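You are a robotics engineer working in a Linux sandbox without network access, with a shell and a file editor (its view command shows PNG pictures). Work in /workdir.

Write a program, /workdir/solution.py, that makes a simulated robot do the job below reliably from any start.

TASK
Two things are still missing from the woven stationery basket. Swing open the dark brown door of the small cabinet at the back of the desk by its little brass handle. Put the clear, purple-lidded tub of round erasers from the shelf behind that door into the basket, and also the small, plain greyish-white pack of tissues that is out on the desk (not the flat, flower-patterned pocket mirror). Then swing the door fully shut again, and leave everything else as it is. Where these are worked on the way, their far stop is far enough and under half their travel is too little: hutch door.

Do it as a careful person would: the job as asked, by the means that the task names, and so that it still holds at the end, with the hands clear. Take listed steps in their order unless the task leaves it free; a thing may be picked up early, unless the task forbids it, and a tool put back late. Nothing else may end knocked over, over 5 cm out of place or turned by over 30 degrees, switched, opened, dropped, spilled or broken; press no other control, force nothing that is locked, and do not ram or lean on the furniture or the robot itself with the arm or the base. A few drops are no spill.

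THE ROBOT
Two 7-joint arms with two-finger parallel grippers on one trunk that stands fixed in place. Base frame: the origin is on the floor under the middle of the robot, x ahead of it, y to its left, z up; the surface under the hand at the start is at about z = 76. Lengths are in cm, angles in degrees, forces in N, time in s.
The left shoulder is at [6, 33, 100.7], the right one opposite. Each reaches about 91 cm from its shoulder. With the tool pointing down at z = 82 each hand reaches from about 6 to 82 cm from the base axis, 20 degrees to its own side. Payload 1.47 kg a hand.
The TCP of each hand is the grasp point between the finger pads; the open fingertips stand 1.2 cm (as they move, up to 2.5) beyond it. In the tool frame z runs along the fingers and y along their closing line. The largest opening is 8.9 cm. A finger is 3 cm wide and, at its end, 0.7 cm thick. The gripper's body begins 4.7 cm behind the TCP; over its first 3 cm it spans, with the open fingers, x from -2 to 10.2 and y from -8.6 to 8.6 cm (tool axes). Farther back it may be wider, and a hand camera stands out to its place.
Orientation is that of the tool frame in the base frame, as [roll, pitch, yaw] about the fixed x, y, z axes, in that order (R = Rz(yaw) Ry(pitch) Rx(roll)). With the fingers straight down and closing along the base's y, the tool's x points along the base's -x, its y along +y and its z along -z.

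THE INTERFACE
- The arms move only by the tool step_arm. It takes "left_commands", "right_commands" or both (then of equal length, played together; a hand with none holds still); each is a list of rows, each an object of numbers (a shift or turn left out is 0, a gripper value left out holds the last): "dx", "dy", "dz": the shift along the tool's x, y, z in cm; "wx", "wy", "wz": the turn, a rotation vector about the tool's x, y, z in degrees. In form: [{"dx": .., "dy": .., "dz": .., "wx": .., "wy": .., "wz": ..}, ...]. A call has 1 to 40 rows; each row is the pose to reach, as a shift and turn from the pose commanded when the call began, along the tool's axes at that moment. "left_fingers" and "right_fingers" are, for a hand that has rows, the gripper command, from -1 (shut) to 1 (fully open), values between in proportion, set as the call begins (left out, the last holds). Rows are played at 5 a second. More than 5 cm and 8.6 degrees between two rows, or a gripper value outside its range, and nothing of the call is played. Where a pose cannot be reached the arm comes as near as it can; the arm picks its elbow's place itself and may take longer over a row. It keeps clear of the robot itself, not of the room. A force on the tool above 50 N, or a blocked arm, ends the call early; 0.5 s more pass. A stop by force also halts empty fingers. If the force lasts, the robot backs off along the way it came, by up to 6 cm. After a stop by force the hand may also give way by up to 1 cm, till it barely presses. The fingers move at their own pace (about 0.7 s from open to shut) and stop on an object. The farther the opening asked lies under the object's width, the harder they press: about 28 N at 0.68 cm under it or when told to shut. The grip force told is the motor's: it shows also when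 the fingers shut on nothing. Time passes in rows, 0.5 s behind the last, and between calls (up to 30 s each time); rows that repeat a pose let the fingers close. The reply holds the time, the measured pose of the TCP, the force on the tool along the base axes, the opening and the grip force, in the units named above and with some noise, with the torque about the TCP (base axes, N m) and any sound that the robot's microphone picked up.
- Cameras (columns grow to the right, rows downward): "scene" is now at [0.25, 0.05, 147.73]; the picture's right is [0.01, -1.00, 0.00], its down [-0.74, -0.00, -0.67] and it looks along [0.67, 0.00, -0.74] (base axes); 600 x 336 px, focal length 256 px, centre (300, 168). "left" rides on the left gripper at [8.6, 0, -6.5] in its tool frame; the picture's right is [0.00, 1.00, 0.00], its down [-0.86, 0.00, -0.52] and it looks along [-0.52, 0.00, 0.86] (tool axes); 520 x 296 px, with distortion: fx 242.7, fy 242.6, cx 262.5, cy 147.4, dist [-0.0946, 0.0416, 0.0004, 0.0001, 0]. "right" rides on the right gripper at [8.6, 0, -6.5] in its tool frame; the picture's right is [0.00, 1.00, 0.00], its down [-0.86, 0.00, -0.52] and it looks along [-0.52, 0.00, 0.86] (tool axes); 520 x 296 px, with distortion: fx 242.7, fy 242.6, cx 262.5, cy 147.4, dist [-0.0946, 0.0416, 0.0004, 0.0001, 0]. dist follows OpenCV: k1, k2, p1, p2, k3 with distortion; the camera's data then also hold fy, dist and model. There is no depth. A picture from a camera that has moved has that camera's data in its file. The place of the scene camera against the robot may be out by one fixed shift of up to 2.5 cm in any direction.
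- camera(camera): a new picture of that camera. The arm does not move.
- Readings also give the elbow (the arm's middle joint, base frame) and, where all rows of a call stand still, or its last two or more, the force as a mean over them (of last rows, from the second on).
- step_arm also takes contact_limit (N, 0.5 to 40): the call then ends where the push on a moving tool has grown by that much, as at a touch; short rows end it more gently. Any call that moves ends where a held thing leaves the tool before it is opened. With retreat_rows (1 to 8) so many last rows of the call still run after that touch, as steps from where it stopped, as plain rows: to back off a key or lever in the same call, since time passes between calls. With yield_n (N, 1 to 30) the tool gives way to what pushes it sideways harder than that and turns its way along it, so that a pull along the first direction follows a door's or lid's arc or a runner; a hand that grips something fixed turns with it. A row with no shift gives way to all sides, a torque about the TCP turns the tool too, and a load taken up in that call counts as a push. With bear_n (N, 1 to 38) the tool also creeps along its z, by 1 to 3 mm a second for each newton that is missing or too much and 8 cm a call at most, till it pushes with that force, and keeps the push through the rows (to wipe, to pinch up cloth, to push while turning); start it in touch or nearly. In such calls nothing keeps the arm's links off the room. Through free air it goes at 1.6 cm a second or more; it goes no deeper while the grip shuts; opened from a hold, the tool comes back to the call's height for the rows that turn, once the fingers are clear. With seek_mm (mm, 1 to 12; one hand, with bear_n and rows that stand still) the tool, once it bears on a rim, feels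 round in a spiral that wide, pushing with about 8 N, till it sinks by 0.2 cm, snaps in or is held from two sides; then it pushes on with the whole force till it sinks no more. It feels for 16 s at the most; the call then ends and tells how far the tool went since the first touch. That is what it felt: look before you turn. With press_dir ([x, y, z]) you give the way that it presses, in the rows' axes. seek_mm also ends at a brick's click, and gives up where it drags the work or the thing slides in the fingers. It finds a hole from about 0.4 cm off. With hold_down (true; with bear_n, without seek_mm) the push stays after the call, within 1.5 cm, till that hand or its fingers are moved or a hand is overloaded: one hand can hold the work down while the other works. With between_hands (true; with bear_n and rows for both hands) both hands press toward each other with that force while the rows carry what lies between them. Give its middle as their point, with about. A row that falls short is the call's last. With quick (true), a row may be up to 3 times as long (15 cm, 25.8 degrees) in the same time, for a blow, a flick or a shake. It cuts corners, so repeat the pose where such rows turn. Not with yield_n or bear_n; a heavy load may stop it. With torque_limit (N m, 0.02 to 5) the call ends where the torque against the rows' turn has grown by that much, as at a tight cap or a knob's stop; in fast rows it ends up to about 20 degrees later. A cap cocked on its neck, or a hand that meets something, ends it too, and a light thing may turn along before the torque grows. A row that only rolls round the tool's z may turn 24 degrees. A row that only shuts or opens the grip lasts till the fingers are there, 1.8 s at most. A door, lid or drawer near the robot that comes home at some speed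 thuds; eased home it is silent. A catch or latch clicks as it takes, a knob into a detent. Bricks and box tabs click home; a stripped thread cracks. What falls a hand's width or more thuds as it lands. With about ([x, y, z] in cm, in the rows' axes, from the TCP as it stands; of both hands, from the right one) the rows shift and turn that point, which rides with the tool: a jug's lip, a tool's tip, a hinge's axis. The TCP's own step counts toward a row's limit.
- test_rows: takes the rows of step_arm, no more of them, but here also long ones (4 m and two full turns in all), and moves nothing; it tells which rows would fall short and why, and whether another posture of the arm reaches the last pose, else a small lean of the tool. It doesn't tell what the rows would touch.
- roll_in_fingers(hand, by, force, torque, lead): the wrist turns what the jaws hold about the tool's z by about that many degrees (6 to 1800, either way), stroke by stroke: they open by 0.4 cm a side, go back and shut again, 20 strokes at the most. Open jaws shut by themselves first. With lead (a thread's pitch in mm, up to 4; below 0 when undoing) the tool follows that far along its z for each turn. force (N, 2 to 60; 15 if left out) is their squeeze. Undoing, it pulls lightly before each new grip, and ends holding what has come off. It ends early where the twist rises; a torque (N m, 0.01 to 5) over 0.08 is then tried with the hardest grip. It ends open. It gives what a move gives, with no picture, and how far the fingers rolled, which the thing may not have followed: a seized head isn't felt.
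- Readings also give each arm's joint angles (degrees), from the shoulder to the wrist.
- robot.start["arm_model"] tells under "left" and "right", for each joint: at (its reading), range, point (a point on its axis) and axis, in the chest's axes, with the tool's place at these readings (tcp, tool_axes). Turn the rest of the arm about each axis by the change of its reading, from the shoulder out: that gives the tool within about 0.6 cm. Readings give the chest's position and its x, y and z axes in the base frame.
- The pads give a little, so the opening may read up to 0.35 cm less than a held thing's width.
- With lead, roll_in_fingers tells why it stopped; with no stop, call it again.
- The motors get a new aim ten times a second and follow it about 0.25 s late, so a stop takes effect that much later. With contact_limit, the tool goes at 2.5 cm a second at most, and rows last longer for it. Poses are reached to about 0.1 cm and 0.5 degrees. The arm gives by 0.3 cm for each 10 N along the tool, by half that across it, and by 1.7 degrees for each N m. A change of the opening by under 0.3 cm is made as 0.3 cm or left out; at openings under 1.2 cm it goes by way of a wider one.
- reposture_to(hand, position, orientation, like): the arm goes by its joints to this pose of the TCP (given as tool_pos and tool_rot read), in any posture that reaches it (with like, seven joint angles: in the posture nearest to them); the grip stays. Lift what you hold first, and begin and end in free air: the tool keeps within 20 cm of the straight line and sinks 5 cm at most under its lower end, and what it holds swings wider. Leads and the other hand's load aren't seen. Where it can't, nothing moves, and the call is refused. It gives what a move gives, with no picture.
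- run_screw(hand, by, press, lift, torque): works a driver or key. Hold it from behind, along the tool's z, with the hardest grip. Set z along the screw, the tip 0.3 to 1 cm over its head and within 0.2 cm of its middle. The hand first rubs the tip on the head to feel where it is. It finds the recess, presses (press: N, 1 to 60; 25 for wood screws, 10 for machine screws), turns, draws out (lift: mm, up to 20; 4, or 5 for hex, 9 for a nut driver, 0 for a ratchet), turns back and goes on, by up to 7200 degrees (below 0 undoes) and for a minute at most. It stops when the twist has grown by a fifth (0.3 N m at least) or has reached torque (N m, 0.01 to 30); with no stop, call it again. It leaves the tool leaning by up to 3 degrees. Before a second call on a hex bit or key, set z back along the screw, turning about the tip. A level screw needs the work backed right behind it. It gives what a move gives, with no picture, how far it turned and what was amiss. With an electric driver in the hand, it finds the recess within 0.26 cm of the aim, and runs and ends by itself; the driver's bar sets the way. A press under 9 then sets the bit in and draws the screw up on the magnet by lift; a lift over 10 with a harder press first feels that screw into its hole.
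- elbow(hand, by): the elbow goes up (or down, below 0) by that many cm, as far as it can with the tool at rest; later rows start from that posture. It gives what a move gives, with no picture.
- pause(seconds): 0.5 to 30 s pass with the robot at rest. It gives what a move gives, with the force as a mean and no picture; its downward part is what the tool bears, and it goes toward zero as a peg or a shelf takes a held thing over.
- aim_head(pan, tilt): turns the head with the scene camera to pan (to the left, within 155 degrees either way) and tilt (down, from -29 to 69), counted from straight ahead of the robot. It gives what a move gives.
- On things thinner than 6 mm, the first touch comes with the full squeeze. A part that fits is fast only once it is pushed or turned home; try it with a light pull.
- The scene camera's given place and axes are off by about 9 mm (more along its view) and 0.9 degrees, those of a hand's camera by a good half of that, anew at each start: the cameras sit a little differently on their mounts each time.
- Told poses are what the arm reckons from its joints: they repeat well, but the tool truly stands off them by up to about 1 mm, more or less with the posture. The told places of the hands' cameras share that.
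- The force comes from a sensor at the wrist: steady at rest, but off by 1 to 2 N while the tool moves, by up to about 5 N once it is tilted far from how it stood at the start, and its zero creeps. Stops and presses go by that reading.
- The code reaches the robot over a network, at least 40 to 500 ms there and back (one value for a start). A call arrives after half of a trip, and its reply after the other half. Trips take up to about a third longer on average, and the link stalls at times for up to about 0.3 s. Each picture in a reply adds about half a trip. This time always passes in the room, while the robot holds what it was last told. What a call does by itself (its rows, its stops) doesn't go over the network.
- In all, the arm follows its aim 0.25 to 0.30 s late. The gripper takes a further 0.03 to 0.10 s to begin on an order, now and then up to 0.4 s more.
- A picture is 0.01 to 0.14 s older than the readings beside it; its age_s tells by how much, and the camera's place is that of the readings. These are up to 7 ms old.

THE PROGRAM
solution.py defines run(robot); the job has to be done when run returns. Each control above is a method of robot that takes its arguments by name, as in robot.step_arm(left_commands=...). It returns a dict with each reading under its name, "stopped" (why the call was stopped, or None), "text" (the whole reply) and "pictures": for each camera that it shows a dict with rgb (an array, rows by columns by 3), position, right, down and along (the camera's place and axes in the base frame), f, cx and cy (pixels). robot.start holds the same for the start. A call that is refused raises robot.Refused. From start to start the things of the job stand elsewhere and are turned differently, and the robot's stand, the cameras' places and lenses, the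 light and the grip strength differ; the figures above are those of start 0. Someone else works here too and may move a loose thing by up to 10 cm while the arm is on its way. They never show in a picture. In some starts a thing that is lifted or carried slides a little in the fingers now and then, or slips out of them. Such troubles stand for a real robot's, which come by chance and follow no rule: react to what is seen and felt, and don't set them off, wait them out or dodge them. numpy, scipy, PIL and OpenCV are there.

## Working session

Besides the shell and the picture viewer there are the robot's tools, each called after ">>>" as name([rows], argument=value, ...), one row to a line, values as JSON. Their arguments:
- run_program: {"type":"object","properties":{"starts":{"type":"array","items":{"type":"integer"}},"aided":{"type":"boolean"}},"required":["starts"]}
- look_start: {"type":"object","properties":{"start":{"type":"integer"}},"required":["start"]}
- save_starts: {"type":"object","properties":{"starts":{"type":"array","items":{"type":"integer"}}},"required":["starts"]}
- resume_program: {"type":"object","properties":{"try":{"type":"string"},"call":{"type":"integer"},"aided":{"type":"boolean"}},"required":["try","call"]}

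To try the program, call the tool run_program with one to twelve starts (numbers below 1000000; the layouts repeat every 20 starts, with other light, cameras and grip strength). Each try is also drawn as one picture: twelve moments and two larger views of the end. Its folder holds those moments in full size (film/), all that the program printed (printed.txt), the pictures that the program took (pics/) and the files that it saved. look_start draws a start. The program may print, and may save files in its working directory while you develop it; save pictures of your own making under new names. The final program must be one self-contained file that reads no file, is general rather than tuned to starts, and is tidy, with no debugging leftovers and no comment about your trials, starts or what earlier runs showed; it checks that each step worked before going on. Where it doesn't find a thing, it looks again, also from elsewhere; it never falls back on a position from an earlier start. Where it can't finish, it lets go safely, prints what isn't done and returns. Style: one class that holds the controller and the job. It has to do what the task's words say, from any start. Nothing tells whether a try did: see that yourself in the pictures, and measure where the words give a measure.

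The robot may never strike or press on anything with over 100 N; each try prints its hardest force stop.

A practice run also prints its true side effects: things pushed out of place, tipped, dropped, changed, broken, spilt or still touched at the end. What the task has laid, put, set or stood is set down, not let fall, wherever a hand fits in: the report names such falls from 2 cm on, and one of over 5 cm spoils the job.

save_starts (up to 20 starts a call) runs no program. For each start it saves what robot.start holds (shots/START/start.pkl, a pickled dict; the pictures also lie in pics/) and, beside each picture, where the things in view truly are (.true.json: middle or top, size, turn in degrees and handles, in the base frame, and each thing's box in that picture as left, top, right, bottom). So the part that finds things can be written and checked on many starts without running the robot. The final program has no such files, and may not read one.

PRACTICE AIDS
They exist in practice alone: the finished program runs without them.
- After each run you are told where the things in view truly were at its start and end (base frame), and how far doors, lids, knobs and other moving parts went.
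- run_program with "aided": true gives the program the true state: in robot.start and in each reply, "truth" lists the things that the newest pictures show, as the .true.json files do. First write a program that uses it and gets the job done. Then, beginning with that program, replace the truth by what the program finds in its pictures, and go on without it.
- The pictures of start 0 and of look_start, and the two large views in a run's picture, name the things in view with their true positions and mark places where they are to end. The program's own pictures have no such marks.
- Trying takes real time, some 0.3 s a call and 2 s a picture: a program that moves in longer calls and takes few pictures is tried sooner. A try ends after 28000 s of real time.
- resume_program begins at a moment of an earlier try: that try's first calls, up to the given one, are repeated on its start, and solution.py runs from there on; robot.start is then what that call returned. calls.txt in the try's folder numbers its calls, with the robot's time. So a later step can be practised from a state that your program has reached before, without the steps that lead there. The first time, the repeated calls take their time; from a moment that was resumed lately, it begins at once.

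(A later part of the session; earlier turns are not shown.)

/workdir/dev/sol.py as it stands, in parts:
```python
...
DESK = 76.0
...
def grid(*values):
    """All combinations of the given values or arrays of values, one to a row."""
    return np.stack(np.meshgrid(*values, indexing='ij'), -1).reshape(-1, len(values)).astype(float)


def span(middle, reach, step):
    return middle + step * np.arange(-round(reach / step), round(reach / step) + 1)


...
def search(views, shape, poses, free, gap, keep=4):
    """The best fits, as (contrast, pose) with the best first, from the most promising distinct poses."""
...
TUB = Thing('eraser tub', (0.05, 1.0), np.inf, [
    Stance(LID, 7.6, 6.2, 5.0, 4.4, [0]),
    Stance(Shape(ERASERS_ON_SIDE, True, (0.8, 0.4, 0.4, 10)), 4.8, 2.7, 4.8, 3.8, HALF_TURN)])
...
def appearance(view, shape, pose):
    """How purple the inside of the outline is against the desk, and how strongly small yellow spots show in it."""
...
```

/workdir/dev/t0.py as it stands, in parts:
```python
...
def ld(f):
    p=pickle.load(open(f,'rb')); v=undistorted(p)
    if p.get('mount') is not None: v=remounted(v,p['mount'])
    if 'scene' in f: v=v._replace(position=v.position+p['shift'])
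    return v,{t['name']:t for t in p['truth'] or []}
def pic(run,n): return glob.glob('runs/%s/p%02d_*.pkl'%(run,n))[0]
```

```bash
cd /workdir && sed -n 830,1210p solution.py
```

```text
            self.move(hand, [near], opening=4.4)
            angles = np.arange(-2, 102, 0.1)
            poses = np.array([self.handle_at(angle) for angle in angles])
            scores = contrast(mixed([self.look(hand)], BAR), BAR, poses, 0.15) - 0.004 * abs(angles - self.door_angle)
            expected = self.door_angle
            if scores.max() > 0.25:
                self.door_angle = angles[scores.argmax()]
            if abs(self.door_angle - expected) < 5:
                return
            self.withdraw(hand)
        raise RuntimeError('the handle does not stay where it is seen')

    def set_door(self, goal):
        """Swings the door to the angle goal and tells whether it is then seen to be there."""
        for attempt in range(4):
            try:
                if attempt or goal == 0:
                    self.sight_door()
                self.swing_door(goal)
                self.sight_door()
                if abs(self.door_angle - goal) < (8 if goal else 3):
                    return True
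            except self.failures as trouble:
                print(f'Door: {trouble}.')
                self.recover()
        return False

    def swing_door(self, goal):
        """Takes the handle, leads it to the angle goal and lets go again."""
        hand = self.door_hand
        far, near, close, grip = self.door_way()
        self.exits[hand] = [close, near, far]
        self.move(hand, [close], opening=4.4)
        self.move(hand, [grip], step=0.5, touch=6)
        rest = self.force(hand)
        self.set_fingers(hand, 0)
        try:
            self.follow_arc(hand, goal, rest)
        finally:
            self.set_fingers(hand, 4.4)
            position, axes = self.pose(hand)
            self.exits[hand] = [(position - 6 * axes[:, 2], axes), *self.door_way()[1::-1]]
        self.move(hand, self.exits[hand][:2], step=2.5)
        del self.exits[hand][:2]

    def follow_arc(self, hand, goal, rest):
        """Leads the handle round the hinge, giving way across the arc; a door that shuts is pressed home."""
        angle, aim = self.door_angle, self.handle_grip(self.door_angle)
        stops = [stop for stop in range(7, 90, 13) if min(angle, goal) + 2 < stop < max(angle, goal) - 2]
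        stops = sorted([*stops, goal], reverse=goal < angle) + ([] if goal else list(-np.arange(0.5, 7, 0.5)))
        lever, give, clicked = direction(self.handle) + self.hutch[3], np.zeros(3), False
        for stop in stops:
            if not 0.3 < self.state[hand + '_grip_width'] < 1.6:
                raise RuntimeError('the handle is not in the fingers')
            push = (self.force(hand) - rest) @ spin(lever - angle)
            if stop < 0 and -push[1] > (5 if clicked else 32):
                break
            give += 0.014 * push * (1, 0, 1)
            pace = 0.5 if max(angle, stop) <= 7 else 4
            poses = []
            for between in np.linspace(angle, stop, int(np.ceil(abs(stop - angle) / pace)) + 1)[1:]:
                position, axes = self.handle_grip(between)
                poses.append((position + spin(lever - between) @ give, axes))
            stopped = self.play(hand, aim, poses)
            angle, aim, clicked = stop, poses[-1], clicked or 'click' in self.state['text']
            position, axes = self.pose(hand)
            self.door_angle = max(wrap(lever - direction(position + 0.8 * axes[:, 2] - self.hutch[:3])), 0)
            if stopped or self.door_angle - max(angle, 0) > 6 or angle - self.door_angle > 6:
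                raise RuntimeError(f'the door does not follow ({stopped})')

    # ------------------------------------------------------------ the shelf

    def spot_on_shelf(self, view):
        poses = grid(np.arange(3, 20, 0.8), np.arange(2.5 - DOOR_WIDTH, -2, 0.8), [SHELF + TUB.stances[0].height], [0])
        poses[:, :3] = placed(poses[:, :3], self.hutch)
        score, lid = search([view], LID, poses, (0, 1), 0.7, 2)[0]
        return [lid] if score > 0.65 else []

    def shelf_way(self, lid, yaw, pitch):
        """Poses from before the open door to a grip on the side of the tub."""
        axes, ahead = tool(yaw, pitch), heading(yaw)
        grip = lid[:3] - 3.1 * UP - 1.2 * ahead
        far = grip - 18 * ahead + 8 * UP
        door_edge = -DOOR_WIDTH * np.cos(np.radians(self.door_angle))
        stage = placed((-31, min(local(far, self.hutch)[1], door_edge - 15), 11), self.hutch)[0]
        return [(position, axes) for position in (stage, far, grip - 9 * ahead + 1.2 * UP, grip - 5 * ahead, grip)]

    def plan_shelf(self, hand, lid, joints=None):
        """The room left on the best way to the tub, with its yaw and pitch; from joints, if the arm is before it."""
        chain, plans = self.chains[hand], [(-np.inf, 0, 25)]
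        for pitch, yaw in itertools.product((15, 20, 25, 30), range(-40, 41, 5)):
            way = self.shelf_way(lid, yaw, pitch)[joints is not None:]
            clearance = self.gripper_clearance(interpolate(way, 2, 8), SHELF_OPENING)
            start = posture(chain, *way[0]) if joints is None else joints
            path = rehearse(chain, start, way) if start is not None and clearance > -1 else None
            if path is not None:
                merit = min(clearance, self.arm_clearance(hand, path) - 0.5, 3 * slack(chain, path) - 1.5, 2)
                plans.append((merit - 0.02 * abs(pitch - 25) - 0.005 * abs(yaw), yaw, pitch))
        return max(plans)

    def sight_on_shelf(self, hand, near):
        poses = near + grid(span(0, 5, 0.7), span(0, 5, 0.7), [0], [0])
        score, lid = search([self.look(hand)], LID, poses, (0, 1, 2), 0.6, 2)[0]
        if score < 0.6 or abs(lid[2] - near[2]) > 1.5:
            raise RuntimeError('the tub is no longer where it was seen')
        return np.r_[lid[:2], near[2:]]

    def fetch_from_shelf(self, lid):
        """Takes the tub from the side and stands it on the desk, where a hand can take it from above."""
        hand = self.door_hand
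        way = self.shelf_way(lid, *self.plan_shelf(hand, lid - (1.5, 0, 0, 0))[1:])
        self.travel(hand, *way[0], opening=SHELF_OPENING)
        self.exits[hand] = way[:1]
        self.move(hand, way[1:2], step=3)
        self.call('elbow', hand=hand, by=20)
        planned = lid = self.sight_on_shelf(hand, lid)
        room, *approach = self.plan_shelf(hand, lid, self.joints(hand))
        if room < -1.2:
            raise RuntimeError('there is no room to reach the tub on its shelf')
        for step in (2, 3):
            way = self.shelf_way(lid, *approach)
            self.exits[hand] = way[step - 1::-1]
            self.move(hand, way[step - 1:step + 1], step=3)
            lid = self.sight_on_shelf(hand, lid)
            if apart(lid, planned) > 1.5:
                raise RuntimeError('the tub has been moved')
        way = self.shelf_way(lid, *approach)
        self.exits[hand] = way[2::-1]
        self.move(hand, [way[3]])
        if self.move(hand, [way[4]], step=0.5, touch=5):
            raise RuntimeError('the hand met something on the shelf')
        self.grip(hand, TUB.stances[0]._replace(hang=4.5, tight=4.0))
        self.move(hand, [(way[4][0] + 1.2 * UP, way[4][1])], step=0.6)
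        self.move(hand, way[2:0:-1], step=2)
        del self.exits[hand][:2]
        self.set_on_desk(hand)

    # ------------------------------------------------------------ the desk

    def plan_set_down(self, hand):
        """A way for the load to a free place on the desk in easy reach of the right hand; it keeps its tilt."""
        chain, start = self.chains[hand], self.pose(hand)
        places = grid(span(38, 8, 4), span(-15, 45, 5), [DESK + self.loads[hand].hang])
        reach = apart(places, self.shoulder('right'))
        places = places[(free_room(self.overview, places) > 7) & (reach > 28) & (reach < 60)]
        options = sorted(itertools.product(places, range(-90, 91, 15)),
                         key=lambda option: apart(option[0], start[0]) + 0.15 * abs(option[1]))
        for before, ease in (([], 1.3), (self.exits[hand], 1.3), ([], 0.7)):
            for place, turn in options:
                axes = spin(turn) @ start[1]
                way = [*before, (np.append(place[:2], HOVER - 3), axes), (place + 3.5 * UP, axes)]
                if self.gripper_clearance(interpolate([start, *way], 4, 15), SHELF_OPENING) < 2.5:
                    continue
                path = rehearse(chain, self.joints(hand), way)
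                if (path is not None and slack(chain, path) > ease and self.arm_clearance(hand, path) > 2
                        and self.in_reach(hand, way)):
                    return way[:-1], (place, axes)
        raise RuntimeError('there is no free place on the desk in reach')

    def in_reach(self, hand, way):
        reply = self.robot.test_rows(**{hand + '_commands': rows(self.pose(hand), way)})
        return 'fall short' not in reply['text']

    def set_on_desk(self, hand):
        way, end = self.plan_set_down(hand)
        self.exits[hand] = []
        self.move(hand, way, step=3.5)
        if not self.set_down(hand, *end):
            raise RuntimeError('the load does not come to rest on the desk')

    def on_desk(self, places):
        """Whether places are on the open desk, before the hutch and outside the basket."""
        return (places[..., 0] > DESK_FRONT) & (places[..., 0] < self.hutch[0]) & (apart(places, self.basket) > RIM_RADIUS)

    def spot_on_desk(self, thing, view):
        """The poses at which something like the thing is seen standing on the desk, the best first."""
        places = grid(span(48, 28, 1), span(self.basket[1] + 10, 60, 1))
        fits = find(thing, thing.stances[0], view, places[self.on_desk(places)], 0.8, 8)
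        return [pose for _, pose in fits if self.on_desk(pose)]

    def sight_on_desk(self, hand, thing, near):
        """The stance and pose of the thing in a new picture of the hand, or None."""
        view, fits = self.look(hand), []
        places = grid(span(near[0], 7, 0.9), span(near[1], 7, 0.9))
        for stance in thing.stances:
            for score, pose in find(thing, stance, view, places, 0.52 if stance is thing.stances[0] else 0.66, 5):
                if self.on_desk(pose) and all(np.linalg.norm(pose[:3] - top) > 2 for top in self.phantoms):
                    fits.append((score - 0.01 * apart(pose, near), stance, pose))
        return max(fits, key=lambda fit: fit[0])[1:] if fits else None

    def downward(self, hand, position, yaws, opening, room):
        """Straight-down tool axes at one of the yaws (the earlier the better) that reach position with room."""
        chain, options = self.chains[hand], []
        for rank, yaw in enumerate(yaws):
            axes = tool(yaw, 90)
            clearance = self.gripper_clearance([(position + height * UP, axes) for height in range(0, 18, 2)], opening)
            if clearance < room:
                continue
            ends = [posture(chain, np.append(position[:2], z), axes) for z in (position[2], HOVER)]
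            if all(joints is not None for joints in ends) and self.arm_clearance(hand, ends) > room:
                options.append((min(clearance, 1) + min(slack(chain, ends), 1) - 0.03 * rank, yaw))
        return tool(max(options)[1], 90) if options else None

    def grasp(self, hand, stance, pose):
        """The hold and the tool's pose for taking a thing from above, or None if this hand can't."""
        position = np.append(pose[:2], DESK + stance.hang)
        ahead = direction(self.pose(hand)[1][:, 0] if self.exits[hand] else position - self.shoulder(hand))
        for hold, turn in holds_on(stance):
            yaws = pose[3] + turn + np.arange(0, 360, 180 if len(stance.yaws) > 1 else 30)
            yaws = sorted(yaws, key=lambda yaw: abs(wrap(yaw - ahead)))
            axes = self.downward(hand, position, yaws, min(hold.wide + 2.6, OPEN), -0.8)
            if axes is not None:
                return hold, position, axes
        return None

    def close_in(self, hand, thing, pose):
        """Looks from ever nearer till the hand hovers right over the thing; returns the grasp, or None."""
        stance = thing.stances[0]
        for looks in range(7):
            grasp = self.grasp(hand, stance, pose)
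            if grasp is None:
                return None
            _, position, axes = grasp
            turn = np.linalg.norm(turn_between(self.pose(hand)[1], axes))
            if looks > 1 and apart(position, self.pose(hand)[0]) < 1.5 and turn < 15:
                return grasp
            above = np.append(position[:2], HOVER), axes
            if turn > 20 or not self.exits[hand]:
                self.withdraw(hand)
                self.travel(hand, *above, opening=OPEN)
            self.exits[hand] = [above]
            if looks:
                self.move(hand, [(np.append(position[:2], DESK + max(stance.height, 7) + 5.5), axes)], step=3)
            stance, pose = self.sight_on_desk(hand, thing, pose) or (None, None)
            if pose is None:
                return None
        raise RuntimeError(f'the {thing.name} does not stay in its place')

    def pick(self, thing, pose):
        """Takes the thing off the desk from above; returns the hand that has it, or None if it isn't there."""
        hand = next((hand for hand in ('right', 'left') if self.grasp(hand, thing.stances[0], pose)), None)
        if hand is None:
            return None
        if hand not in self.mounts:
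            self.calibrate(hand)
        grasp = self.close_in(hand, thing, pose)
        if grasp is None:
            self.park(hand)
            return None
        hold, position, axes = grasp
        self.move(hand, [(np.append(position[:2], DESK + hold.height + 3.5), axes)], opening=hold.wide + 2.6)
        if self.move(hand, [(position, axes)], step=0.5, touch=5):
            raise RuntimeError(f'the fingers landed on something by the {thing.name}')
        self.phantoms.append(np.append(position[:2], DESK + hold.height))
        self.grip(hand, hold)
        self.phantoms.pop()
        self.exits[hand] = [(position + CARRY * UP, axes)]
        self.move(hand, [(position + 2 * UP, axes)], step=1)
        self.withdraw(hand)
        return hand

    # ------------------------------------------------------------ the basket

    def basket_pose(self, hand):
        """The tool's pose for setting its load down in the basket, or None if this hand can't."""
        load = self.loads[hand]
        turns = (180, 0, 170, -10, 190, 10) if len(load.yaws) > 1 else range(180, 540, 30)
        places = placed(resting_places(self.relief, load), self.basket)
        radius = apart(load.shape.points, (0, 0)).max()
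        places = places[self.gaps(places * (1, 1, 0) + (DESK + 6) * UP) > radius + 0.3]
        for _ in range(15):
            if not len(places):
                break
            position = places[0] + load.hang * UP
            axes = self.downward(hand, position, np.add(turns, self.basket[3]), load.wide + 1.1, 0.3)
            if axes is not None:
                return position, axes
            places = places[apart(places, position) > 1.5]
        return None

    def put_in_basket(self, hand):
        load = self.loads[hand]
        height = DESK + CARRY + load.hang
        for _ in range(6):
            position, axes = self.basket_pose(hand) or (None, None)
            if position is None:
                raise RuntimeError(f'the {hand} hand does not reach into the basket')
            self.travel(hand, np.append(position[:2], height), axes)
            spot, yaw = local(position, self.basket), self.basket[3]
            if not self.follow_basket(self.look(hand)):
                height = min(height + 6, HOVER + 8)
            elif apart(placed(spot, self.basket)[0], position) < 1.5 and abs(self.basket[3] - yaw) < 6:
                position = placed(spot, self.basket)[0]
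                self.move(hand, [(np.append(position[:2], DESK + CARRY + load.hang), axes)])
                rests = self.set_down(hand, position, axes)
                self.stowed.append(spot + (load.height - load.hang) * UP)
                if rests:
                    return
        raise RuntimeError('no place in the basket takes the load')

    # ------------------------------------------------------------ the whole

    def carry(self, thing, pose):
        """Takes the thing a stage further: 'moved' on the desk or 'delivered'; None if it isn't at pose."""
        if pose[2] > self.hutch[2] + SHELF:
            self.fetch_from_shelf(pose)
            return 'moved'
        hand = self.pick(thing, pose)
        if hand is None:
            return None
        if hand == 'left' and self.basket_pose(hand) is None:
            self.set_on_desk(hand)
            return 'moved'
        self.put_in_basket(hand)
        return 'delivered'

    def whereabouts(self, thing, news, thorough):
        """Places where the thing may be, the likeliest first; it looks elsewhere only when these run out."""
        yield from self.sightings(thing, self.overview)
        for place in sorted(news[self.on_desk(news)], key=lambda place: apart(place, self.last_held))[:4]:
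            yield np.r_[place[:2], DESK, 0]
        if not thorough:
            return
        for pan, tilt in ((30, 50), (-30, 50), (0, 62), (0, 28)):
            yield from self.sightings(thing, self.look_out(pan, tilt))
        if thing is TUB and self.door_angle > 60:
            middle = np.append(placed((5, -DOOR_WIDTH / 2, SHELF + 7), self.hutch), 0)
            self.travel(self.door_hand, *self.shelf_way(middle, *self.plan_shelf(self.door_hand, middle)[1:])[0])
            yield from self.spot_on_shelf(self.look(self.door_hand))

    def sightings(self, thing, view):
        on_shelf = self.spot_on_shelf(view) if thing is TUB and self.door_angle > 60 else []
        return on_shelf or self.spot_on_desk(thing, view)

    def stow(self, thing):
        """Gets the thing into the basket from wherever it is, and tells whether it is there."""
        before, outcome, self.last_held = self.look_out(), None, None
        for attempt in range(10):
            try:
                self.overview = self.look_out() if attempt else before
                news, arrived = np.empty((0, 3)), False
                if self.last_held is not None:
                    news = changes(before, self.overview)
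                    seen = (apart(news, self.basket) < RIM_RADIUS).any()
                    if outcome == 'delivered' and seen:
                        return True
                    arrived = seen or apart(self.last_held, self.basket) < FLOOR_RADIUS
                self.standing = [pose[:3] for pose in self.spot_on_desk(PACK, self.overview)[:1]] if thing is TUB else []
                outcome, tried = None, []
                for pose in self.whereabouts(thing, news, not arrived):
                    if all(apart(pose, place) > 3 for place in tried):
                        outcome = self.carry(thing, pose)
                        if outcome:
                            break
                        tried.append(pose)
                else:
                    return arrived
            except self.failures as trouble:
                print(f'{thing.name.capitalize()}: {trouble}.')
                self.recover()
        return False

    def run(self):
        left_to_do = ['open the door', f'stow the {TUB.name}', f'stow the {PACK.name}', 'shut the door']
        try:
            self.survey()
            if self.set_door(self.open_angle()):
                left_to_do.remove('open the door')
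            for thing in (TUB, PACK):
                if self.stow(thing):
                    left_to_do.remove(f'stow the {thing.name}')
            if self.set_door(0):
                left_to_do.remove('shut the door')
            self.recover()
        except self.failures as trouble:
            print(f'Giving up: {trouble}.')
        print('Not done: ' + ', '.join(left_to_do) + '.' if left_to_do else 'All done.')


def run(robot):
    BasketJob(robot).run()
```

>>> run_program(starts=[100,101,102,103,104,105,106,107,108,109,110,111])

```text
start 100: the program ran to its end; ended at 340 s after 165 calls; force stops 0; side effects: none; picture: runs/024_start100/film.png
truly, at the start (base frame, cm): hutch door middle [89.6, 21.0, 104.5], turned to 0.0 degrees (shut 0.0, open 100.0); woven basket middle [68.3, -10.6, 80.9], turned -90.0 degrees; mini tissue pack middle [35.7, 10.6, 79.7], turned -75.0 degrees
truly, at the end (base frame, cm): hutch door middle [89.6, 21.0, 104.5], turned to 0.0 degrees (shut 0.0, open 100.0); eraser tub middle [61.6, -22.3, 80.5], turned 164.0 degrees; woven basket middle [68.3, -10.6, 80.9], turned -90.0 degrees; mini tissue pack middle [67.9, -17.6, 81.8], turned 90.0 degrees
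truly, parts that move: hutch door turns from 0 (shut) to 100 (open) degrees: 0 at the start, 0 to 98.7 on the way, 0 at the end; tomato gift tag turns from -40 (shut) to 40 (open) degrees: -0 at the start, -0 to -0 on the way, -0 at the end; lemon print bag clip lever turns from 0 (shut) to 20 (open) degrees: -0 at the start, -0 to -0 on the way, -0 at the end; biscuit clip lever turns from 0 (shut) to 16 (open) degrees: -0 at the start, -0 to -0 on the way, -0 at the end; grey floral bag clip lever turns from 0 (shut) to 20 (open) degrees: -0 at the start, -0 to -0 on the way, -0 at the end; correction tape supply reel turns from 0 (shut) to 360 (open) degrees: -0 at the start, -0 to -0 on the way, -0 at the end; blue pocket notebook cover turns from 0 (shut) to 175 (open) degrees: -0 at the start, -0 to -0 on the way, -0 at the end; rainbow pocket notebook cover turns from 0 (shut) to 175 (open) degrees: -0 at the start, -0 to -0 on the way, -0 at the end
All done.

start 101: the program ran to its end; ended at 351 s after 164 calls; force stops 0; side effects: none; picture: runs/024_start101/film.png
truly, at the start (base frame, cm): hutch door middle [89.6, 11.0, 104.5], turned to 0.0 degrees (shut 0.0, open 100.0); woven basket middle [68.3, -20.6, 80.9], turned -90.0 degrees; mini tissue pack middle [42.4, -0.1, 79.7], turned 3.0 degrees
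truly, at the end (base frame, cm): hutch door middle [89.6, 11.0, 104.5], turned to 0.0 degrees (shut 0.0, open 100.0); eraser tub middle [62.1, -32.3, 80.5], turned 121.0 degrees; woven basket middle [68.3, -20.6, 80.9], turned -90.0 degrees; mini tissue pack middle [68.9, -28.3, 81.8], turned 80.0 degrees
truly, parts that move: hutch door turns from 0 (shut) to 100 (open) degrees: 0 at the start, 0 to 98.8 on the way, 0 at the end; tomato gift tag turns from -40 (shut) to 40 (open) degrees: -0 at the start, -0 to -0 on the way, -0 at the end; lemon print bag clip lever turns from 0 (shut) to 20 (open) degrees: -0 at the start, -0 to -0 on the way, -0 at the end; biscuit clip lever turns from 0 (shut) to 16 (open) degrees: -0 at the start, -0 to -0 on the way, -0 at the end; grey floral bag clip lever turns from 0 (shut) to 20 (open) degrees: -0 at the start, -0 to -0 on the way, -0 at the end; correction tape supply reel turns from 0 (shut) to 360 (open) degrees: -0 at the start, -0 to -0 on the way, -0 at the end; blue pocket notebook cover turns from 0 (shut) to 175 (open) degrees: -0 at the start, -0 to -0 on the way, -0 at the end; rainbow pocket notebook cover turns from 0 (shut) to 175 (open) degrees: -0 at the start, -0 to -0 on the way, -0 at the end
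All done.

start 102: the program ran to its end; ended at 396 s after 169 calls; force stops 0; side effects: none; picture: runs/024_start102/film.png
truly, at the start (base frame, cm): hutch door middle [89.6, 11.0, 104.5], turned to 0.0 degrees (shut 0.0, open 100.0); woven basket middle [68.3, -20.6, 80.9], turned -90.0 degrees; mini tissue pack middle [35.1, -0.5, 79.7], turned -116.0 degrees
truly, at the end (base frame, cm): hutch door middle [89.6, 11.0, 104.5], turned to 0.0 degrees (shut 0.0, open 100.0); eraser tub middle [62.3, -32.0, 80.5], turned 137.0 degrees; woven basket middle [68.3, -20.6, 80.9], turned -90.0 degrees; mini tissue pack middle [68.4, -27.4, 81.8], turned 80.0 degrees
truly, parts that move: hutch door turns from 0 (shut) to 100 (open) degrees: 0 at the start, 0 to 98.3 on the way, 0 at the end; tomato gift tag turns from -40 (shut) to 40 (open) degrees: -0 at the start, -0 to -0 on the way, -0 at the end; tie-dye memo pad cover turns from 0 (shut) to 190 (open) degrees: -0 at the start, -0 to -0 on the way, -0 at the end; biscuit clip lever turns from 0 (shut) to 16 (open) degrees: -0 at the start, -0 to -0 on the way, -0 at the end; lemon print bag clip lever turns from 0 (shut) to 20 (open) degrees: -0 at the start, -0 to -0 on the way, -0 at the end; grey floral bag clip lever turns from 0 (shut) to 20 (open) degrees: -0 at the start, -0 to -0 on the way, -0 at the end; correction tape supply reel turns from 0 (shut) to 360 (open) degrees: -0 at the start, -0 to -0 on the way, -0 at the end; blue pocket notebook cover turns from 0 (shut) to 175 (open) degrees: -0 at the start, -0 to -0 on the way, -0 at the end
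All done.

start 103: the program ran to its end; ended at 375 s after 167 calls; force stops 0; side effects: none; picture: runs/024_start103/film.png
truly, at the start (base frame, cm): hutch door middle [89.6, 21.0, 104.5], turned to 0.0 degrees (shut 0.0, open 100.0); woven basket middle [68.3, -10.6, 80.9], turned -90.0 degrees; mini tissue pack middle [30.9, 11.7, 79.7], turned -103.0 degrees
truly, at the end (base frame, cm): hutch door middle [89.6, 21.0, 104.5], turned to 0.0 degrees (shut 0.0, open 100.0); eraser tub middle [62.9, -21.8, 80.5], turned 132.0 degrees; woven basket middle [68.3, -10.6, 80.9], turned -90.0 degrees; mini tissue pack middle [68.3, -17.4, 81.8], turned 90.0 degrees
truly, parts that move: hutch door turns from 0 (shut) to 100 (open) degrees: 0 at the start, 0 to 98.5 on the way, 0 at the end; tomato gift tag turns from -40 (shut) to 40 (open) degrees: -0 at the start, -0 to -0 on the way, -0 at the end; tie-dye memo pad cover turns from 0 (shut) to 190 (open) degrees: -0 at the start, -0 to -0 on the way, -0 at the end; biscuit clip lever turns from 0 (shut) to 16 (open) degrees: -0 at the start, -0 to -0 on the way, -0 at the end; lemon print bag clip lever turns from 0 (shut) to 20 (open) degrees: -0 at the start, -0 to -0 on the way, -0 at the end; grey floral bag clip lever turns from 0 (shut) to 20 (open) degrees: -0 at the start, -0 to -0 on the way, -0 at the end; correction tape supply reel turns from 0 (shut) to 360 (open) degrees: -0 at the start, -0 to -0 on the way, -0 at the end; blue pocket notebook cover turns from 0 (shut) to 175 (open) degrees: -0 at the start, -0 to -0 on the way, -0 at the end
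All done.

start 104: the program ran to its end; ended at 401 s after 179 calls; force stops 0; side effects: none; picture: runs/024_start104/film.png
truly, at the start (base frame, cm): hutch door middle [89.6, 21.0, 104.5], turned to 0.0 degrees (shut 0.0, open 100.0); woven basket middle [68.3, -10.6, 80.9], turned -90.0 degrees; mini tissue pack middle [38.2, 8.8, 79.7], turned 109.0 degrees
truly, at the end (base frame, cm): hutch door middle [89.6, 21.0, 104.5], turned to 0.0 degrees (shut 0.0, open 100.0); eraser tub middle [62.1, -21.9, 80.5], turned 148.0 degrees; woven basket middle [68.3, -10.6, 80.9], turned -90.0 degrees; mini tissue pack middle [67.6, -18.7, 81.8], turned -90.0 degrees
truly, parts that move: hutch door turns from 0 (shut) to 100 (open) degrees: 0 at the start, 0 to 98.8 on the way, 0 at the end; tomato gift tag turns from -40 (shut) to 40 (open) degrees: -0 at the start, -0 to -0 on the way, -0 at the end; tie-dye memo pad cover turns from 0 (shut) to 190 (open) degrees: -0 at the start, -0 to -0 on the way, -0 at the end; biscuit clip lever turns from 0 (shut) to 16 (open) degrees: -0 at the start, -0 to -0 on the way, -0 at the end; lemon print bag clip lever turns from 0 (shut) to 20 (open) degrees: -0 at the start, -0 to -0 on the way, -0 at the end; grey floral bag clip lever turns from 0 (shut) to 20 (open) degrees: -0 at the start, -0 to -0 on the way, -0 at the end; correction tape supply reel turns from 0 (shut) to 360 (open) degrees: -0 at the start, -0 to -0 on the way, -0 at the end; blue pocket notebook cover turns from 0 (shut) to 175 (open) degrees: -0 at the start, -0 to -0 on the way, -0 at the end
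Tissue pack: the right hand lost what it held.
All done.

start 105: the program ran to its end; ended at 374 s after 164 calls; force stops 0; side effects: none; picture: runs/024_start105/film.png
truly, at the start (base frame, cm): hutch door middle [89.6, 26.0, 104.5], turned to 0.0 degrees (shut 0.0, open 100.0); woven basket middle [68.3, -5.6, 80.9], turned -90.0 degrees; mini tissue pack middle [36.2, 14.0, 79.7], turned -48.0 degrees
truly, at the end (base frame, cm): hutch door middle [89.6, 26.0, 104.5], turned to 0.0 degrees (shut 0.0, open 100.0); eraser tub middle [43.1, 5.6, 79.6], turned -75.0 degrees; woven basket middle [68.3, -5.6, 80.9], turned -90.0 degrees; mini tissue pack middle [68.6, -12.5, 81.8], turned 90.0 degrees
truly, parts that move: hutch door turns from 0 (shut) to 100 (open) degrees: 0 at the start, 0 to 98.4 on the way, 0 at the end; tomato gift tag turns from -40 (shut) to 40 (open) degrees: -0 at the start, -0 to -0 on the way, -0 at the end; biscuit clip lever turns from 0 (shut) to 16 (open) degrees: -0 at the start, -0 to -0 on the way, -0 at the end; lemon print bag clip lever turns from 0 (shut) to 20 (open) degrees: -0 at the start, -0 to -0 on the way, -0 at the end; grey floral bag clip lever turns from 0 (shut) to 20 (open) degrees: -0 at the start, -0 to -0 on the way, -0 at the end; correction tape supply reel turns from 0 (shut) to 360 (open) degrees: -0 at the start, -0 to -0 on the way, -0 at the end; blue pocket notebook cover turns from 0 (shut) to 175 (open) degrees: -0 at the start, -0 to -0 on the way, -0 at the end; rainbow pocket notebook cover turns from 0 (shut) to 175 (open) degrees: -0 at the start, -0 to -0 on the way, -0 at the end
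Not done: stow the eraser tub.

start 106: the program ran to its end; ended at 334 s after 163 calls; force stops 0; side effects: none; picture: runs/024_start106/film.png
truly, at the start (base frame, cm): hutch door middle [89.6, 21.0, 104.5], turned to 0.0 degrees (shut 0.0, open 100.0); woven basket middle [68.3, -10.6, 80.9], turned -90.0 degrees; mini tissue pack middle [34.5, 11.4, 79.7], turned 39.0 degrees
truly, at the end (base frame, cm): hutch door middle [89.6, 21.0, 104.5], turned to 0.0 degrees (shut 0.0, open 100.0); eraser tub middle [61.6, -21.9, 80.5], turned 121.0 degrees; woven basket middle [68.3, -10.6, 80.9], turned -90.0 degrees; mini tissue pack middle [68.2, -17.4, 81.8], turned 90.0 degrees
truly, parts that move: hutch door turns from 0 (shut) to 100 (open) degrees: 0 at the start, 0 to 98.3 on the way, 0 at the end; tomato gift tag turns from -40 (shut) to 40 (open) degrees: -0 at the start, -0 to -0 on the way, -0 at the end; tie-dye memo pad cover turns from 0 (shut) to 190 (open) degrees: -0 at the start, -0 to -0 on the way, -0 at the end; biscuit clip lever turns from 0 (shut) to 16 (open) degrees: -0 at the start, -0 to -0 on the way, -0 at the end; lemon print bag clip lever turns from 0 (shut) to 20 (open) degrees: -0 at the start, -0 to -0 on the way, -0 at the end; grey floral bag clip lever turns from 0 (shut) to 20 (open) degrees: -0 at the start, -0 to -0 on the way, -0 at the end; correction tape supply reel turns from 0 (shut) to 360 (open) degrees: -0 at the start, -0 to -0 on the way, -0 at the end; blue pocket notebook cover turns from 0 (shut) to 175 (open) degrees: -0 at the start, -0 to -0 on the way, -0 at the end
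All done.

start 107: the program ran to its end; ended at 382 s after 171 calls; force stops 0; side effects: none; picture: runs/024_start107/film.png
truly, at the start (base frame, cm): hutch door middle [89.6, 21.1, 104.5], turned to 0.0 degrees (shut 0.0, open 100.0); woven basket middle [68.3, -10.5, 80.9], turned -90.0 degrees; mini tissue pack middle [31.0, 9.3, 79.7], turned -107.0 degrees
truly, at the end (base frame, cm): hutch door middle [89.6, 21.1, 104.5], turned to 0.0 degrees (shut 0.0, open 100.0); eraser tub middle [62.4, -22.4, 80.5], turned 151.0 degrees; woven basket middle [68.3, -10.5, 80.9], turned -90.0 degrees; mini tissue pack middle [68.1, -18.8, 81.8], turned 90.0 degrees
truly, parts that move: hutch door turns from 0 (shut) to 100 (open) degrees: 0 at the start, 0 to 98.8 on the way, 0 at the end; lemon print bag clip lever turns from 0 (shut) to 20 (open) degrees: -0 at the start, -0 to -0 on the way, -0 at the end; correction tape supply reel turns from 0 (shut) to 360 (open) degrees: -0 at the start, -0 to -0 on the way, 0 at the end; tomato gift tag turns from -40 (shut) to 40 (open) degrees: -0 at the start, -0 to -0 on the way, -0 at the end; biscuit clip lever turns from 0 (shut) to 16 (open) degrees: -0 at the start, -0 to -0 on the way, -0 at the end; grey floral bag clip lever turns from 0 (shut) to 20 (open) degrees: -0 at the start, -0 to -0 on the way, -0 at the end; blue pocket notebook cover turns from 0 (shut) to 175 (open) degrees: -0 at the start, -0 to -0 on the way, -0 at the end; rainbow pocket notebook cover turns from 0 (shut) to 175 (open) degrees: -0 at the start, -0 to -0 on the way, -0 at the end
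All done.

start 108: the program ran to its end; ended at 369 s after 181 calls; force stops 0; side effects: none; picture: runs/024_start108/film.png
truly, at the start (base frame, cm): hutch door middle [89.6, 21.1, 104.5], turned to 0.0 degrees (shut 0.0, open 100.0); woven basket middle [68.3, -10.5, 80.9], turned -90.0 degrees; mini tissue pack middle [38.1, 11.0, 79.7], turned 110.0 degrees
truly, at the end (base frame, cm): hutch door middle [89.6, 21.1, 104.5], turned to 0.0 degrees (shut 0.0, open 100.0); eraser tub middle [62.2, -21.6, 80.5], turned 120.0 degrees; woven basket middle [68.3, -10.5, 80.9], turned -90.0 degrees; mini tissue pack middle [68.2, -17.0, 81.8], turned -90.0 degrees
truly, parts that move: hutch door turns from 0 (shut) to 100 (open) degrees: 0 at the start, 0 to 98.4 on the way, 0 at the end; tomato gift tag turns from -40 (shut) to 40 (open) degrees: -0 at the start, -0 to -0 on the way, -0 at the end; tie-dye memo pad cover turns from 0 (shut) to 190 (open) degrees: -0 at the start, -0 to -0 on the way, -0 at the end; biscuit clip lever turns from 0 (shut) to 16 (open) degrees: -0 at the start, -0 to -0 on the way, -0 at the end; lemon print bag clip lever turns from 0 (shut) to 20 (open) degrees: -0 at the start, -0 to -0 on the way, -0 at the end; grey floral bag clip lever turns from 0 (shut) to 20 (open) degrees: -0 at the start, -0 to -0 on the way, -0 at the end; correction tape supply reel turns from 0 (shut) to 360 (open) degrees: -0 at the start, -0 to -0 on the way, 0 at the end; blue pocket notebook cover turns from 0 (shut) to 175 (open) degrees: -0 at the start, -0 to -0 on the way, -0 at the end
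Eraser tub: the left arm fell short of its goal.
All done.

start 109: the program ran to its end; ended at 305 s after 144 calls; force stops 0; side effects: none; picture: runs/024_start109/film.png
truly, at the start (base frame, cm): hutch door middle [89.6, -9.0, 104.5], turned to 0.0 degrees (shut 0.0, open 100.0); woven basket middle [68.3, -40.6, 80.9], turned -90.0 degrees; mini tissue pack middle [41.5, -20.3, 79.7], turned -159.0 degrees
truly, at the end (base frame, cm): hutch door middle [89.6, -9.0, 104.5], turned to 0.0 degrees (shut 0.0, open 100.0); eraser tub middle [61.6, -53.0, 80.5], turned 132.0 degrees; woven basket middle [68.3, -40.6, 80.9], turned -90.0 degrees; mini tissue pack middle [69.1, -48.9, 81.8], turned 90.0 degrees
truly, parts that move: hutch door turns from 0 (shut) to 100 (open) degrees: 0 at the start, 0 to 86.5 on the way, 0 at the end; tomato gift tag turns from -40 (shut) to 40 (open) degrees: -0 at the start, -0 to -0 on the way, -0 at the end; tie-dye memo pad cover turns from 0 (shut) to 190 (open) degrees: -0 at the start, -0 to -0 on the way, -0 at the end; biscuit clip lever turns from 0 (shut) to 16 (open) degrees: -0 at the start, -0 to -0 on the way, -0 at the end; lemon print bag clip lever turns from 0 (shut) to 20 (open) degrees: -0 at the start, -0 to -0 on the way, -0 at the end; grey floral bag clip lever turns from 0 (shut) to 20 (open) degrees: -0 at the start, -0 to -0 on the way, -0 at the end; correction tape supply reel turns from 0 (shut) to 360 (open) degrees: -0 at the start, -0 to -0 on the way, -0 at the end; blue pocket notebook cover turns from 0 (shut) to 175 (open) degrees: -0 at the start, -0 to -0 on the way, -0 at the end
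All done.

start 110: the program ran to its end; ended at 348 s after 164 calls; force stops 0; side effects: none; picture: runs/024_start110/film.png
truly, at the start (base frame, cm): hutch door middle [89.6, 21.1, 104.5], turned to 0.0 degrees (shut 0.0, open 100.0); woven basket middle [68.3, -10.5, 80.9], turned -90.0 degrees; mini tissue pack middle [36.0, 9.3, 79.7], turned -171.0 degrees
truly, at the end (base frame, cm): hutch door middle [89.6, 21.1, 104.5], turned to 0.0 degrees (shut 0.0, open 100.0); eraser tub middle [61.9, -22.4, 80.5], turned 164.0 degrees; woven basket middle [68.3, -10.5, 80.9], turned -90.0 degrees; mini tissue pack middle [67.6, -17.6, 81.8], turned -91.0 degrees
truly, parts that move: hutch door turns from 0 (shut) to 100 (open) degrees: 0 at the start, 0 to 98.8 on the way, 0 at the end; tomato gift tag turns from -40 (shut) to 40 (open) degrees: -0 at the start, -0 to -0 on the way, -0 at the end; lemon print bag clip lever turns from 0 (shut) to 20 (open) degrees: -0 at the start, -0 to -0 on the way, -0 at the end; biscuit clip lever turns from 0 (shut) to 16 (open) degrees: -0 at the start, -0 to -0 on the way, -0 at the end; grey floral bag clip lever turns from 0 (shut) to 20 (open) degrees: -0 at the start, -0 to -0 on the way, -0 at the end; correction tape supply reel turns from 0 (shut) to 360 (open) degrees: -0 at the start, -0 to -0 on the way, -0 at the end; blue pocket notebook cover turns from 0 (shut) to 175 (open) degrees: -0 at the start, -0 to -0 on the way, -0 at the end; rainbow pocket notebook cover turns from 0 (shut) to 175 (open) degrees: -0 at the start, -0 to -0 on the way, -0 at the end
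All done.

start 111: the program ran to its end; ended at 371 s after 169 calls; force stops 0; side effects: none; picture: runs/024_start111/film.png
truly, at the start (base frame, cm): hutch door middle [89.6, 21.0, 104.5], turned to 0.0 degrees (shut 0.0, open 100.0); woven basket middle [68.3, -10.6, 80.9], turned -90.0 degrees; mini tissue pack middle [30.4, 10.4, 79.7], turned 166.0 degrees; lemon print bag clip lever middle [57.7, -6.8, 78.1], turned to -0.0 degrees (shut 0.0, open 20.0); grey floral bag clip lever middle [57.0, -3.2, 78.1], turned to -0.0 degrees (shut 0.0, open 20.0)
truly, at the end (base frame, cm): hutch door middle [89.6, 21.0, 104.5], turned to 0.0 degrees (shut 0.0, open 100.0); eraser tub middle [61.9, -22.5, 80.5], turned 133.0 degrees; woven basket middle [68.3, -10.6, 80.9], turned -90.0 degrees; mini tissue pack middle [68.8, -19.9, 81.8], turned -100.0 degrees
truly, parts that move: hutch door turns from 0 (shut) to 100 (open) degrees: 0 at the start, 0 to 98.7 on the way, 0 at the end; lemon print bag clip lever turns from 0 (shut) to 20 (open) degrees: -0 at the start, -0 to -0 on the way, -0 at the end; grey floral bag clip lever turns from 0 (shut) to 20 (open) degrees: -0 at the start, -0 to -0 on the way, -0 at the end; tomato gift tag turns from -40 (shut) to 40 (open) degrees: -0 at the start, -0 to -0 on the way, -0 at the end; biscuit clip lever turns from 0 (shut) to 16 (open) degrees: -0 at the start, -0 to -0 on the way, -0 at the end; correction tape supply reel turns from 0 (shut) to 360 (open) degrees: -0 at the start, -0 to -0 on the way, -0 at the end; blue pocket notebook cover turns from 0 (shut) to 175 (open) degrees: -0 at the start, -0 to -0 on the way, -0 at the end; rainbow pocket notebook cover turns from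 0 (shut) to 175 (open) degrees: -0 at the start, -0 to -0 on the way, -0 at the end
All done.
```

```bash
cd /workdir && cat runs/024_start105/calls.txt | cut -c1-170 | sed -n 70,135p; ls runs/024_start105/pics | head -80
```

```text
70 158.3 s camera
71 161.1 s step_arm
72 161.4 s camera
73 163.0 s step_arm
74 163.3 s camera
75 164.8 s step_arm
76 167.6 s step_arm
77 169.1 s step_arm
78 170.6 s step_arm
79 173.8 s step_arm
80 174.2 s test_rows
81 177.4 s step_arm
82 183.2 s step_arm
83 189.3 s step_arm
84 190.6 s step_arm
85 192.6 s step_arm
86 194.7 s step_arm
87 200.0 s step_arm
88 201.2 s elbow
89 206.5 s step_arm
90 207.8 s elbow
91 208.1 s camera
92 214.8 s step_arm
93 216.0 s elbow
94 216.4 s camera
95 217.9 s step_arm
96 221.2 s step_arm
97 224.5 s step_arm
98 225.7 s elbow
99 227.3 s aim_head
100 227.6 s camera
101 230.0 s aim_head
102 230.3 s camera
103 232.4 s aim_head
104 232.7 s camera
105 234.8 s aim_head
106 235.2 s camera
107 240.7 s step_arm
108 245.4 s step_arm
109 247.1 s elbow
110 247.4 s camera
111 251.9 s step_arm
112 256.3 s step_arm
113 257.9 s elbow
114 259.0 s elbow
115 260.5 s aim_head
116 260.8 s camera
117 267.1 s step_arm
118 268.6 s elbow
119 269.0 s camera
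120 271.6 s step_arm
121 271.9 s camera
122 274.5 s step_arm
123 277.4 s step_arm
124 279.5 s step_arm
125 280.8 s step_arm
126 282.7 s step_arm
127 287.3 s step_arm
128 292.0 s step_arm
129 293.2 s elbow
130 293.4 s camera
131 294.9 s step_arm
132 299.1 s step_arm
133 304.8 s step_arm
134 306.1 s step_arm
135 308.1 s step_arm
000_left.json
000_left.png
000_right.json
000_right.png
000_scene.json
000_scene.png
009_scene.json
009_scene.png
013_right.json
013_right.png
015_right.json
015_right.png
018_right.json
018_right.png
020_right.json
020_right.png
023_right.json
023_right.png
030_left.json
030_left.png
034_left.json
034_left.png
037_left.json
037_left.png
039_left.json
039_left.png
042_left.json
042_left.png
051_left.json
051_left.png
053_left.json
053_left.png
056_left.json
056_left.png
075_left.json
075_left.png
083_scene.json
083_scene.png
092_left.json
092_left.png
094_left.json
094_left.png
096_left.json
096_left.png
117_scene.json
117_scene.png
120_right.json
120_right.png
127_scene.json
127_scene.png
129_scene.json
129_scene.png
131_scene.json
131_scene.png
133_scene.json
133_scene.png
137_left.json
137_left.png
144_scene.json
144_scene.png
147_right.json
147_right.png
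149_right.json
149_right.png
160_right.json
160_right.png
170_scene.json
170_scene.png
175_left.json
175_left.png
193_left.json
193_left.png
```

View /workdir/runs/024_start105/film.png

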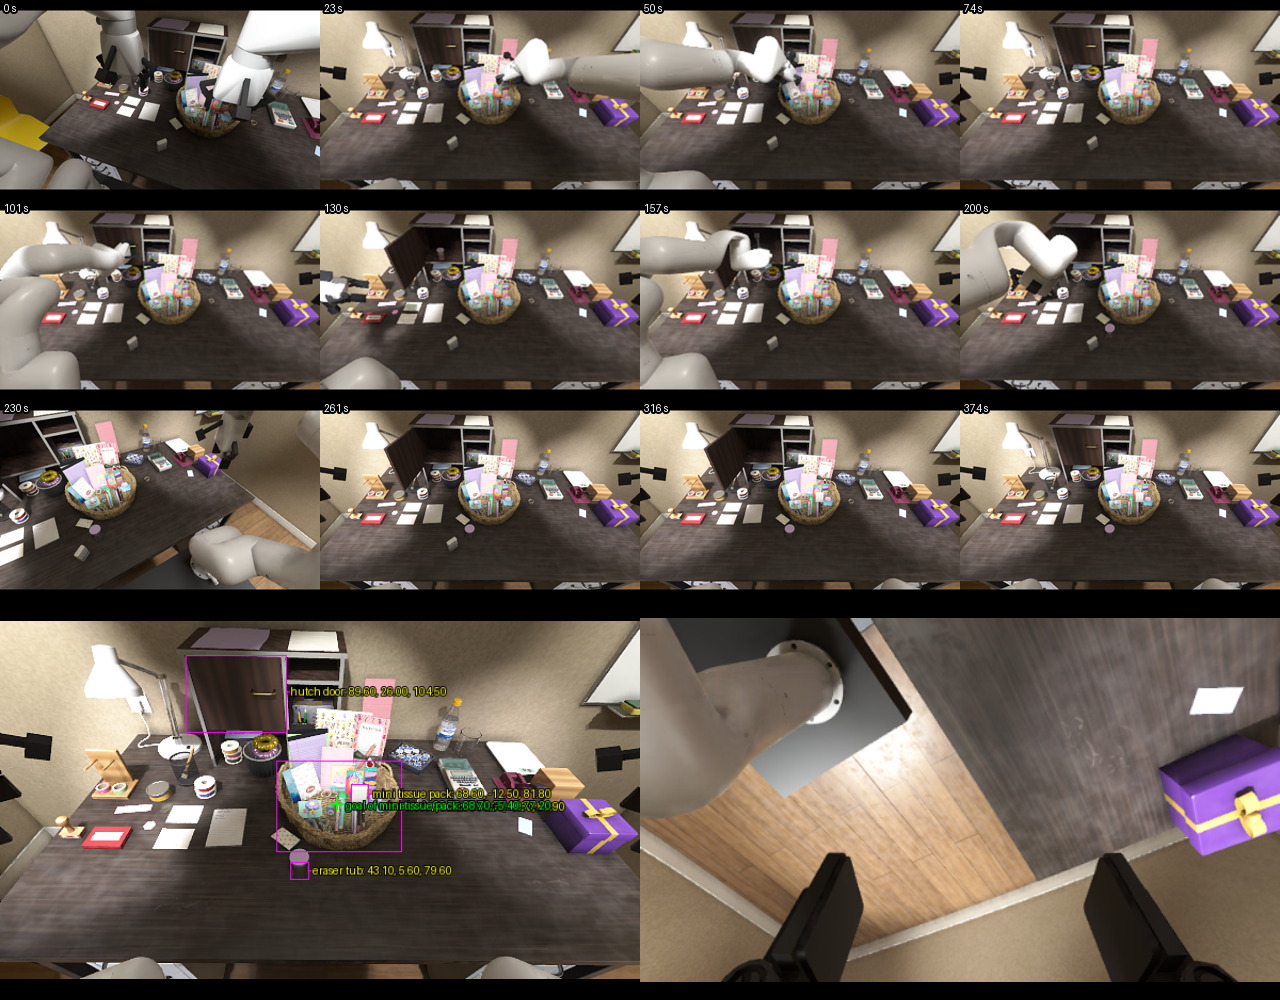

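```bash
cd /workdir && cat dev/t17.py | head -60; cat runs/024_start105/pics/120_right.json | head -40
```

```text
exec(open('dev/t3.py').read().split("if __name__")[0])
import re
from multiprocessing import Pool
jobs=[]
for f in sorted(glob.glob('runs/02[0-2]_start*/printed.txt')):
    L=open(f).read().split('\n'); run=f.split('/')[1]; b=np.array(eval(re.search(r'BASKET (\[.*?\])','\n'.join(L)).group(1))); k=0
    for i,l in enumerate(L):
        m=re.match(r' *sight_on_desk\((\w+),(.*?),(\[.*\])\)',l)
        if m and k<12: k+=1; jobs.append((run,int(re.search(r'#pic (\d+)',L[i+1]).group(1)),m.group(2),np.array(eval(m.group(3))),b))
def one(a):
    run,n,name,near,b=a; v,t=ld(pic(run,n)); j=mk(round((b[1]+10.5)/5)*5); j.basket=b; j.look=lambda h:v
    thing=PACK if 'pack' in name else TUB; T=t.get('mini tissue pack' if thing is PACK else 'eraser tub')
    r=j.sight_on_desk('right',thing,near); there=T and apart(T['centre'],near)<7
    if r is None: return 'ok-none' if not there else 'MISS %s %d %s %s'%(run,n,name,T['centre'])
    if T and apart(r[1],T['centre'])<1 and abs(T['centre'][2]-DESK-r[0].height/2)<1: return 'ok'
    return 'WRONG %s %d %s %s %s %s'%(run,n,name,r[0].height,r[1],T and T['centre'])
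import collections
with Pool(2) as p: print(*collections.Counter(p.map(one,jobs)).items(),sep='\n')
{"position": [51.07, 10.64, 106.44], "right": [0.5012, -0.8653, -0.0033], "down": [-0.7389, -0.43, 0.5189], "along": [-0.4505, -0.2575, -0.8549], "f": 242.7, "cx": 262.5, "cy": 147.4, "fy": 242.6, "dist": [-0.0946, 0.0416, 0.0004, 0.0001, 0], "model": "radial", "age_s": 0.047}
```

View /workdir/runs/024_start105/pics/120_right.png

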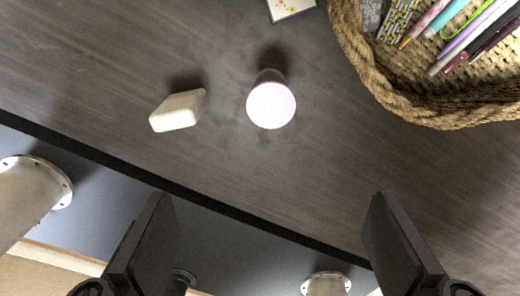

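View /workdir/runs/024_start105/pics/117_scene.png

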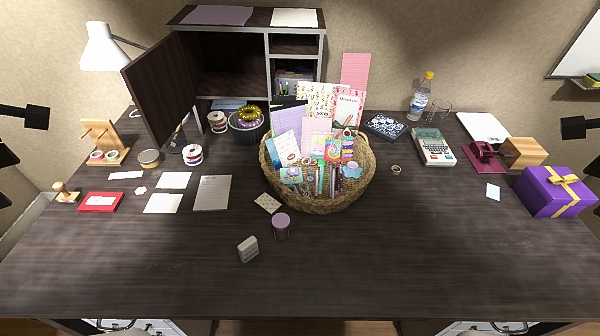

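```bash
cd /workdir && cat dev/t3.py | head -50; cat > dev/t20.py <<'EOF'
exec(open('dev/t3.py').read().split("if __name__")[0])
v,t=ld(pic('024_start105',120))
near=np.array([43.1,5.6,83.6,0])
places = grid(span(near[0], 7, 0.9), span(near[1], 7, 0.9))
for stance in TUB.stances:
    poses = np.vstack([np.c_[places, np.tile((DESK + stance.height, yaw), (len(places), 1))] for yaw in stance.yaws])
    fits = search([v], stance.shape, poses, (0, 1, 3) if len(stance.yaws) > 1 else (0, 1), 0.75, 5)
    for s,p in fits: print(round(s,2),p.round(1),np.round(appearance(v,stance.shape,p),3))
from PIL import Image
im=np.array(Image.open('runs/024_start105/pics/120_right.png'))
print(im[105,250:296:3])
EOF
python3 dev/t20.py
```

```text
exec(open('dev/t0.py').read())
np.set_printoptions(precision=1)
class Fake:
    Refused=ValueError
    def __init__(s): s.start=pickle.load(open('shots/0/start.pkl','rb'))
    def test_rows(s,**k): return {'text':''}
def mk(dy,dx=0):
    j=BasketJob(Fake()); j.hutch=np.array([88.9+dx,34.8+dy,107,0]); j.basket=np.array([68.5+dx,-10.5+dy,76,0]); j.handle=HANDLE
    j.door_hand='left' if 13.5+dy>-8 else 'right'; return j
def setq(j,h,q):
    p,R=forward(j.chains[h],q)[:2]; j.state[h+'_joint angles']=q; j.state[h+'_tool_pos']=p; j.state[h+'_tool_rot']=Rotation.from_matrix(R).as_euler('xyz',degrees=True)
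def sweep(j,h,a,b):
    path=np.linspace(a,b,30); return min(j.gripper_clearance([forward(j.chains[h],q)[:2] for q in path],8.9),j.arm_clearance(h,path))
def parkq(j,h): return posture(j.chains[h],j.shoulder(h)+(22,13*SIDE[h],15),tool(30*SIDE[h],90,90*SIDE[h]))
if __name__=='__main__':
  for dy in (10,5,0,-10,-20,-30):
    j=mk(dy)
    for h in {'right',j.door_hand}:
        side=SIDE[h]; q0=parkq(j,h); target=placed((-5,10 if h=='left' else -5,2),j.basket)[0]; out=[]
        for yaw,pitch,roll,distance in CALIBRATION_VIEWS:
            axes=tool(direction(target-j.shoulder(h))+side*yaw,pitch,side*roll); p=target-axes@(CAMERA_PLACE+distance*CAMERA_AXIS); q=posture(j.chains[h],p,axes)
            if q is None: out.append('None'); continue
            out.append('%s c%.0f'%(q[3:].round().astype(int),sweep(j,h,q0,q))); q0=q
        print(dy,h[0],*out)
    h=j.door_hand; axes=spin(-35)@j.door_way()[0][1]; aside=placed((0,-DOOR_WIDTH/2,5),j.hutch)[0]-axes@(CAMERA_PLACE+42*CAMERA_AXIS); q0=parkq(j,h); out=[]
    for p,R in ((aside,axes),j.door_way()[0]):
        q=posture(j.chains[h],p,R); out.append('None' if q is None else '%s c%.0f'%(q.round().astype(int),sweep(j,h,q0,q))); q0=q if q is not None else q0
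    j.door_angle=j.open_angle(); q=posture(j.chains[h],*j.door_way()[0]); print('   door',*out,q.round(),sweep(j,h,parkq(j,h),q).round(1))Traceback (most recent call last):
  File "/workdir/dev/t20.py", line 2, in <module>
    v,t=ld(pic('024_start105',120))
           ~~~^^^^^^^^^^^^^^^^^^^^
  File "<string>", line 22, in pic
IndexError: list index out of range
```

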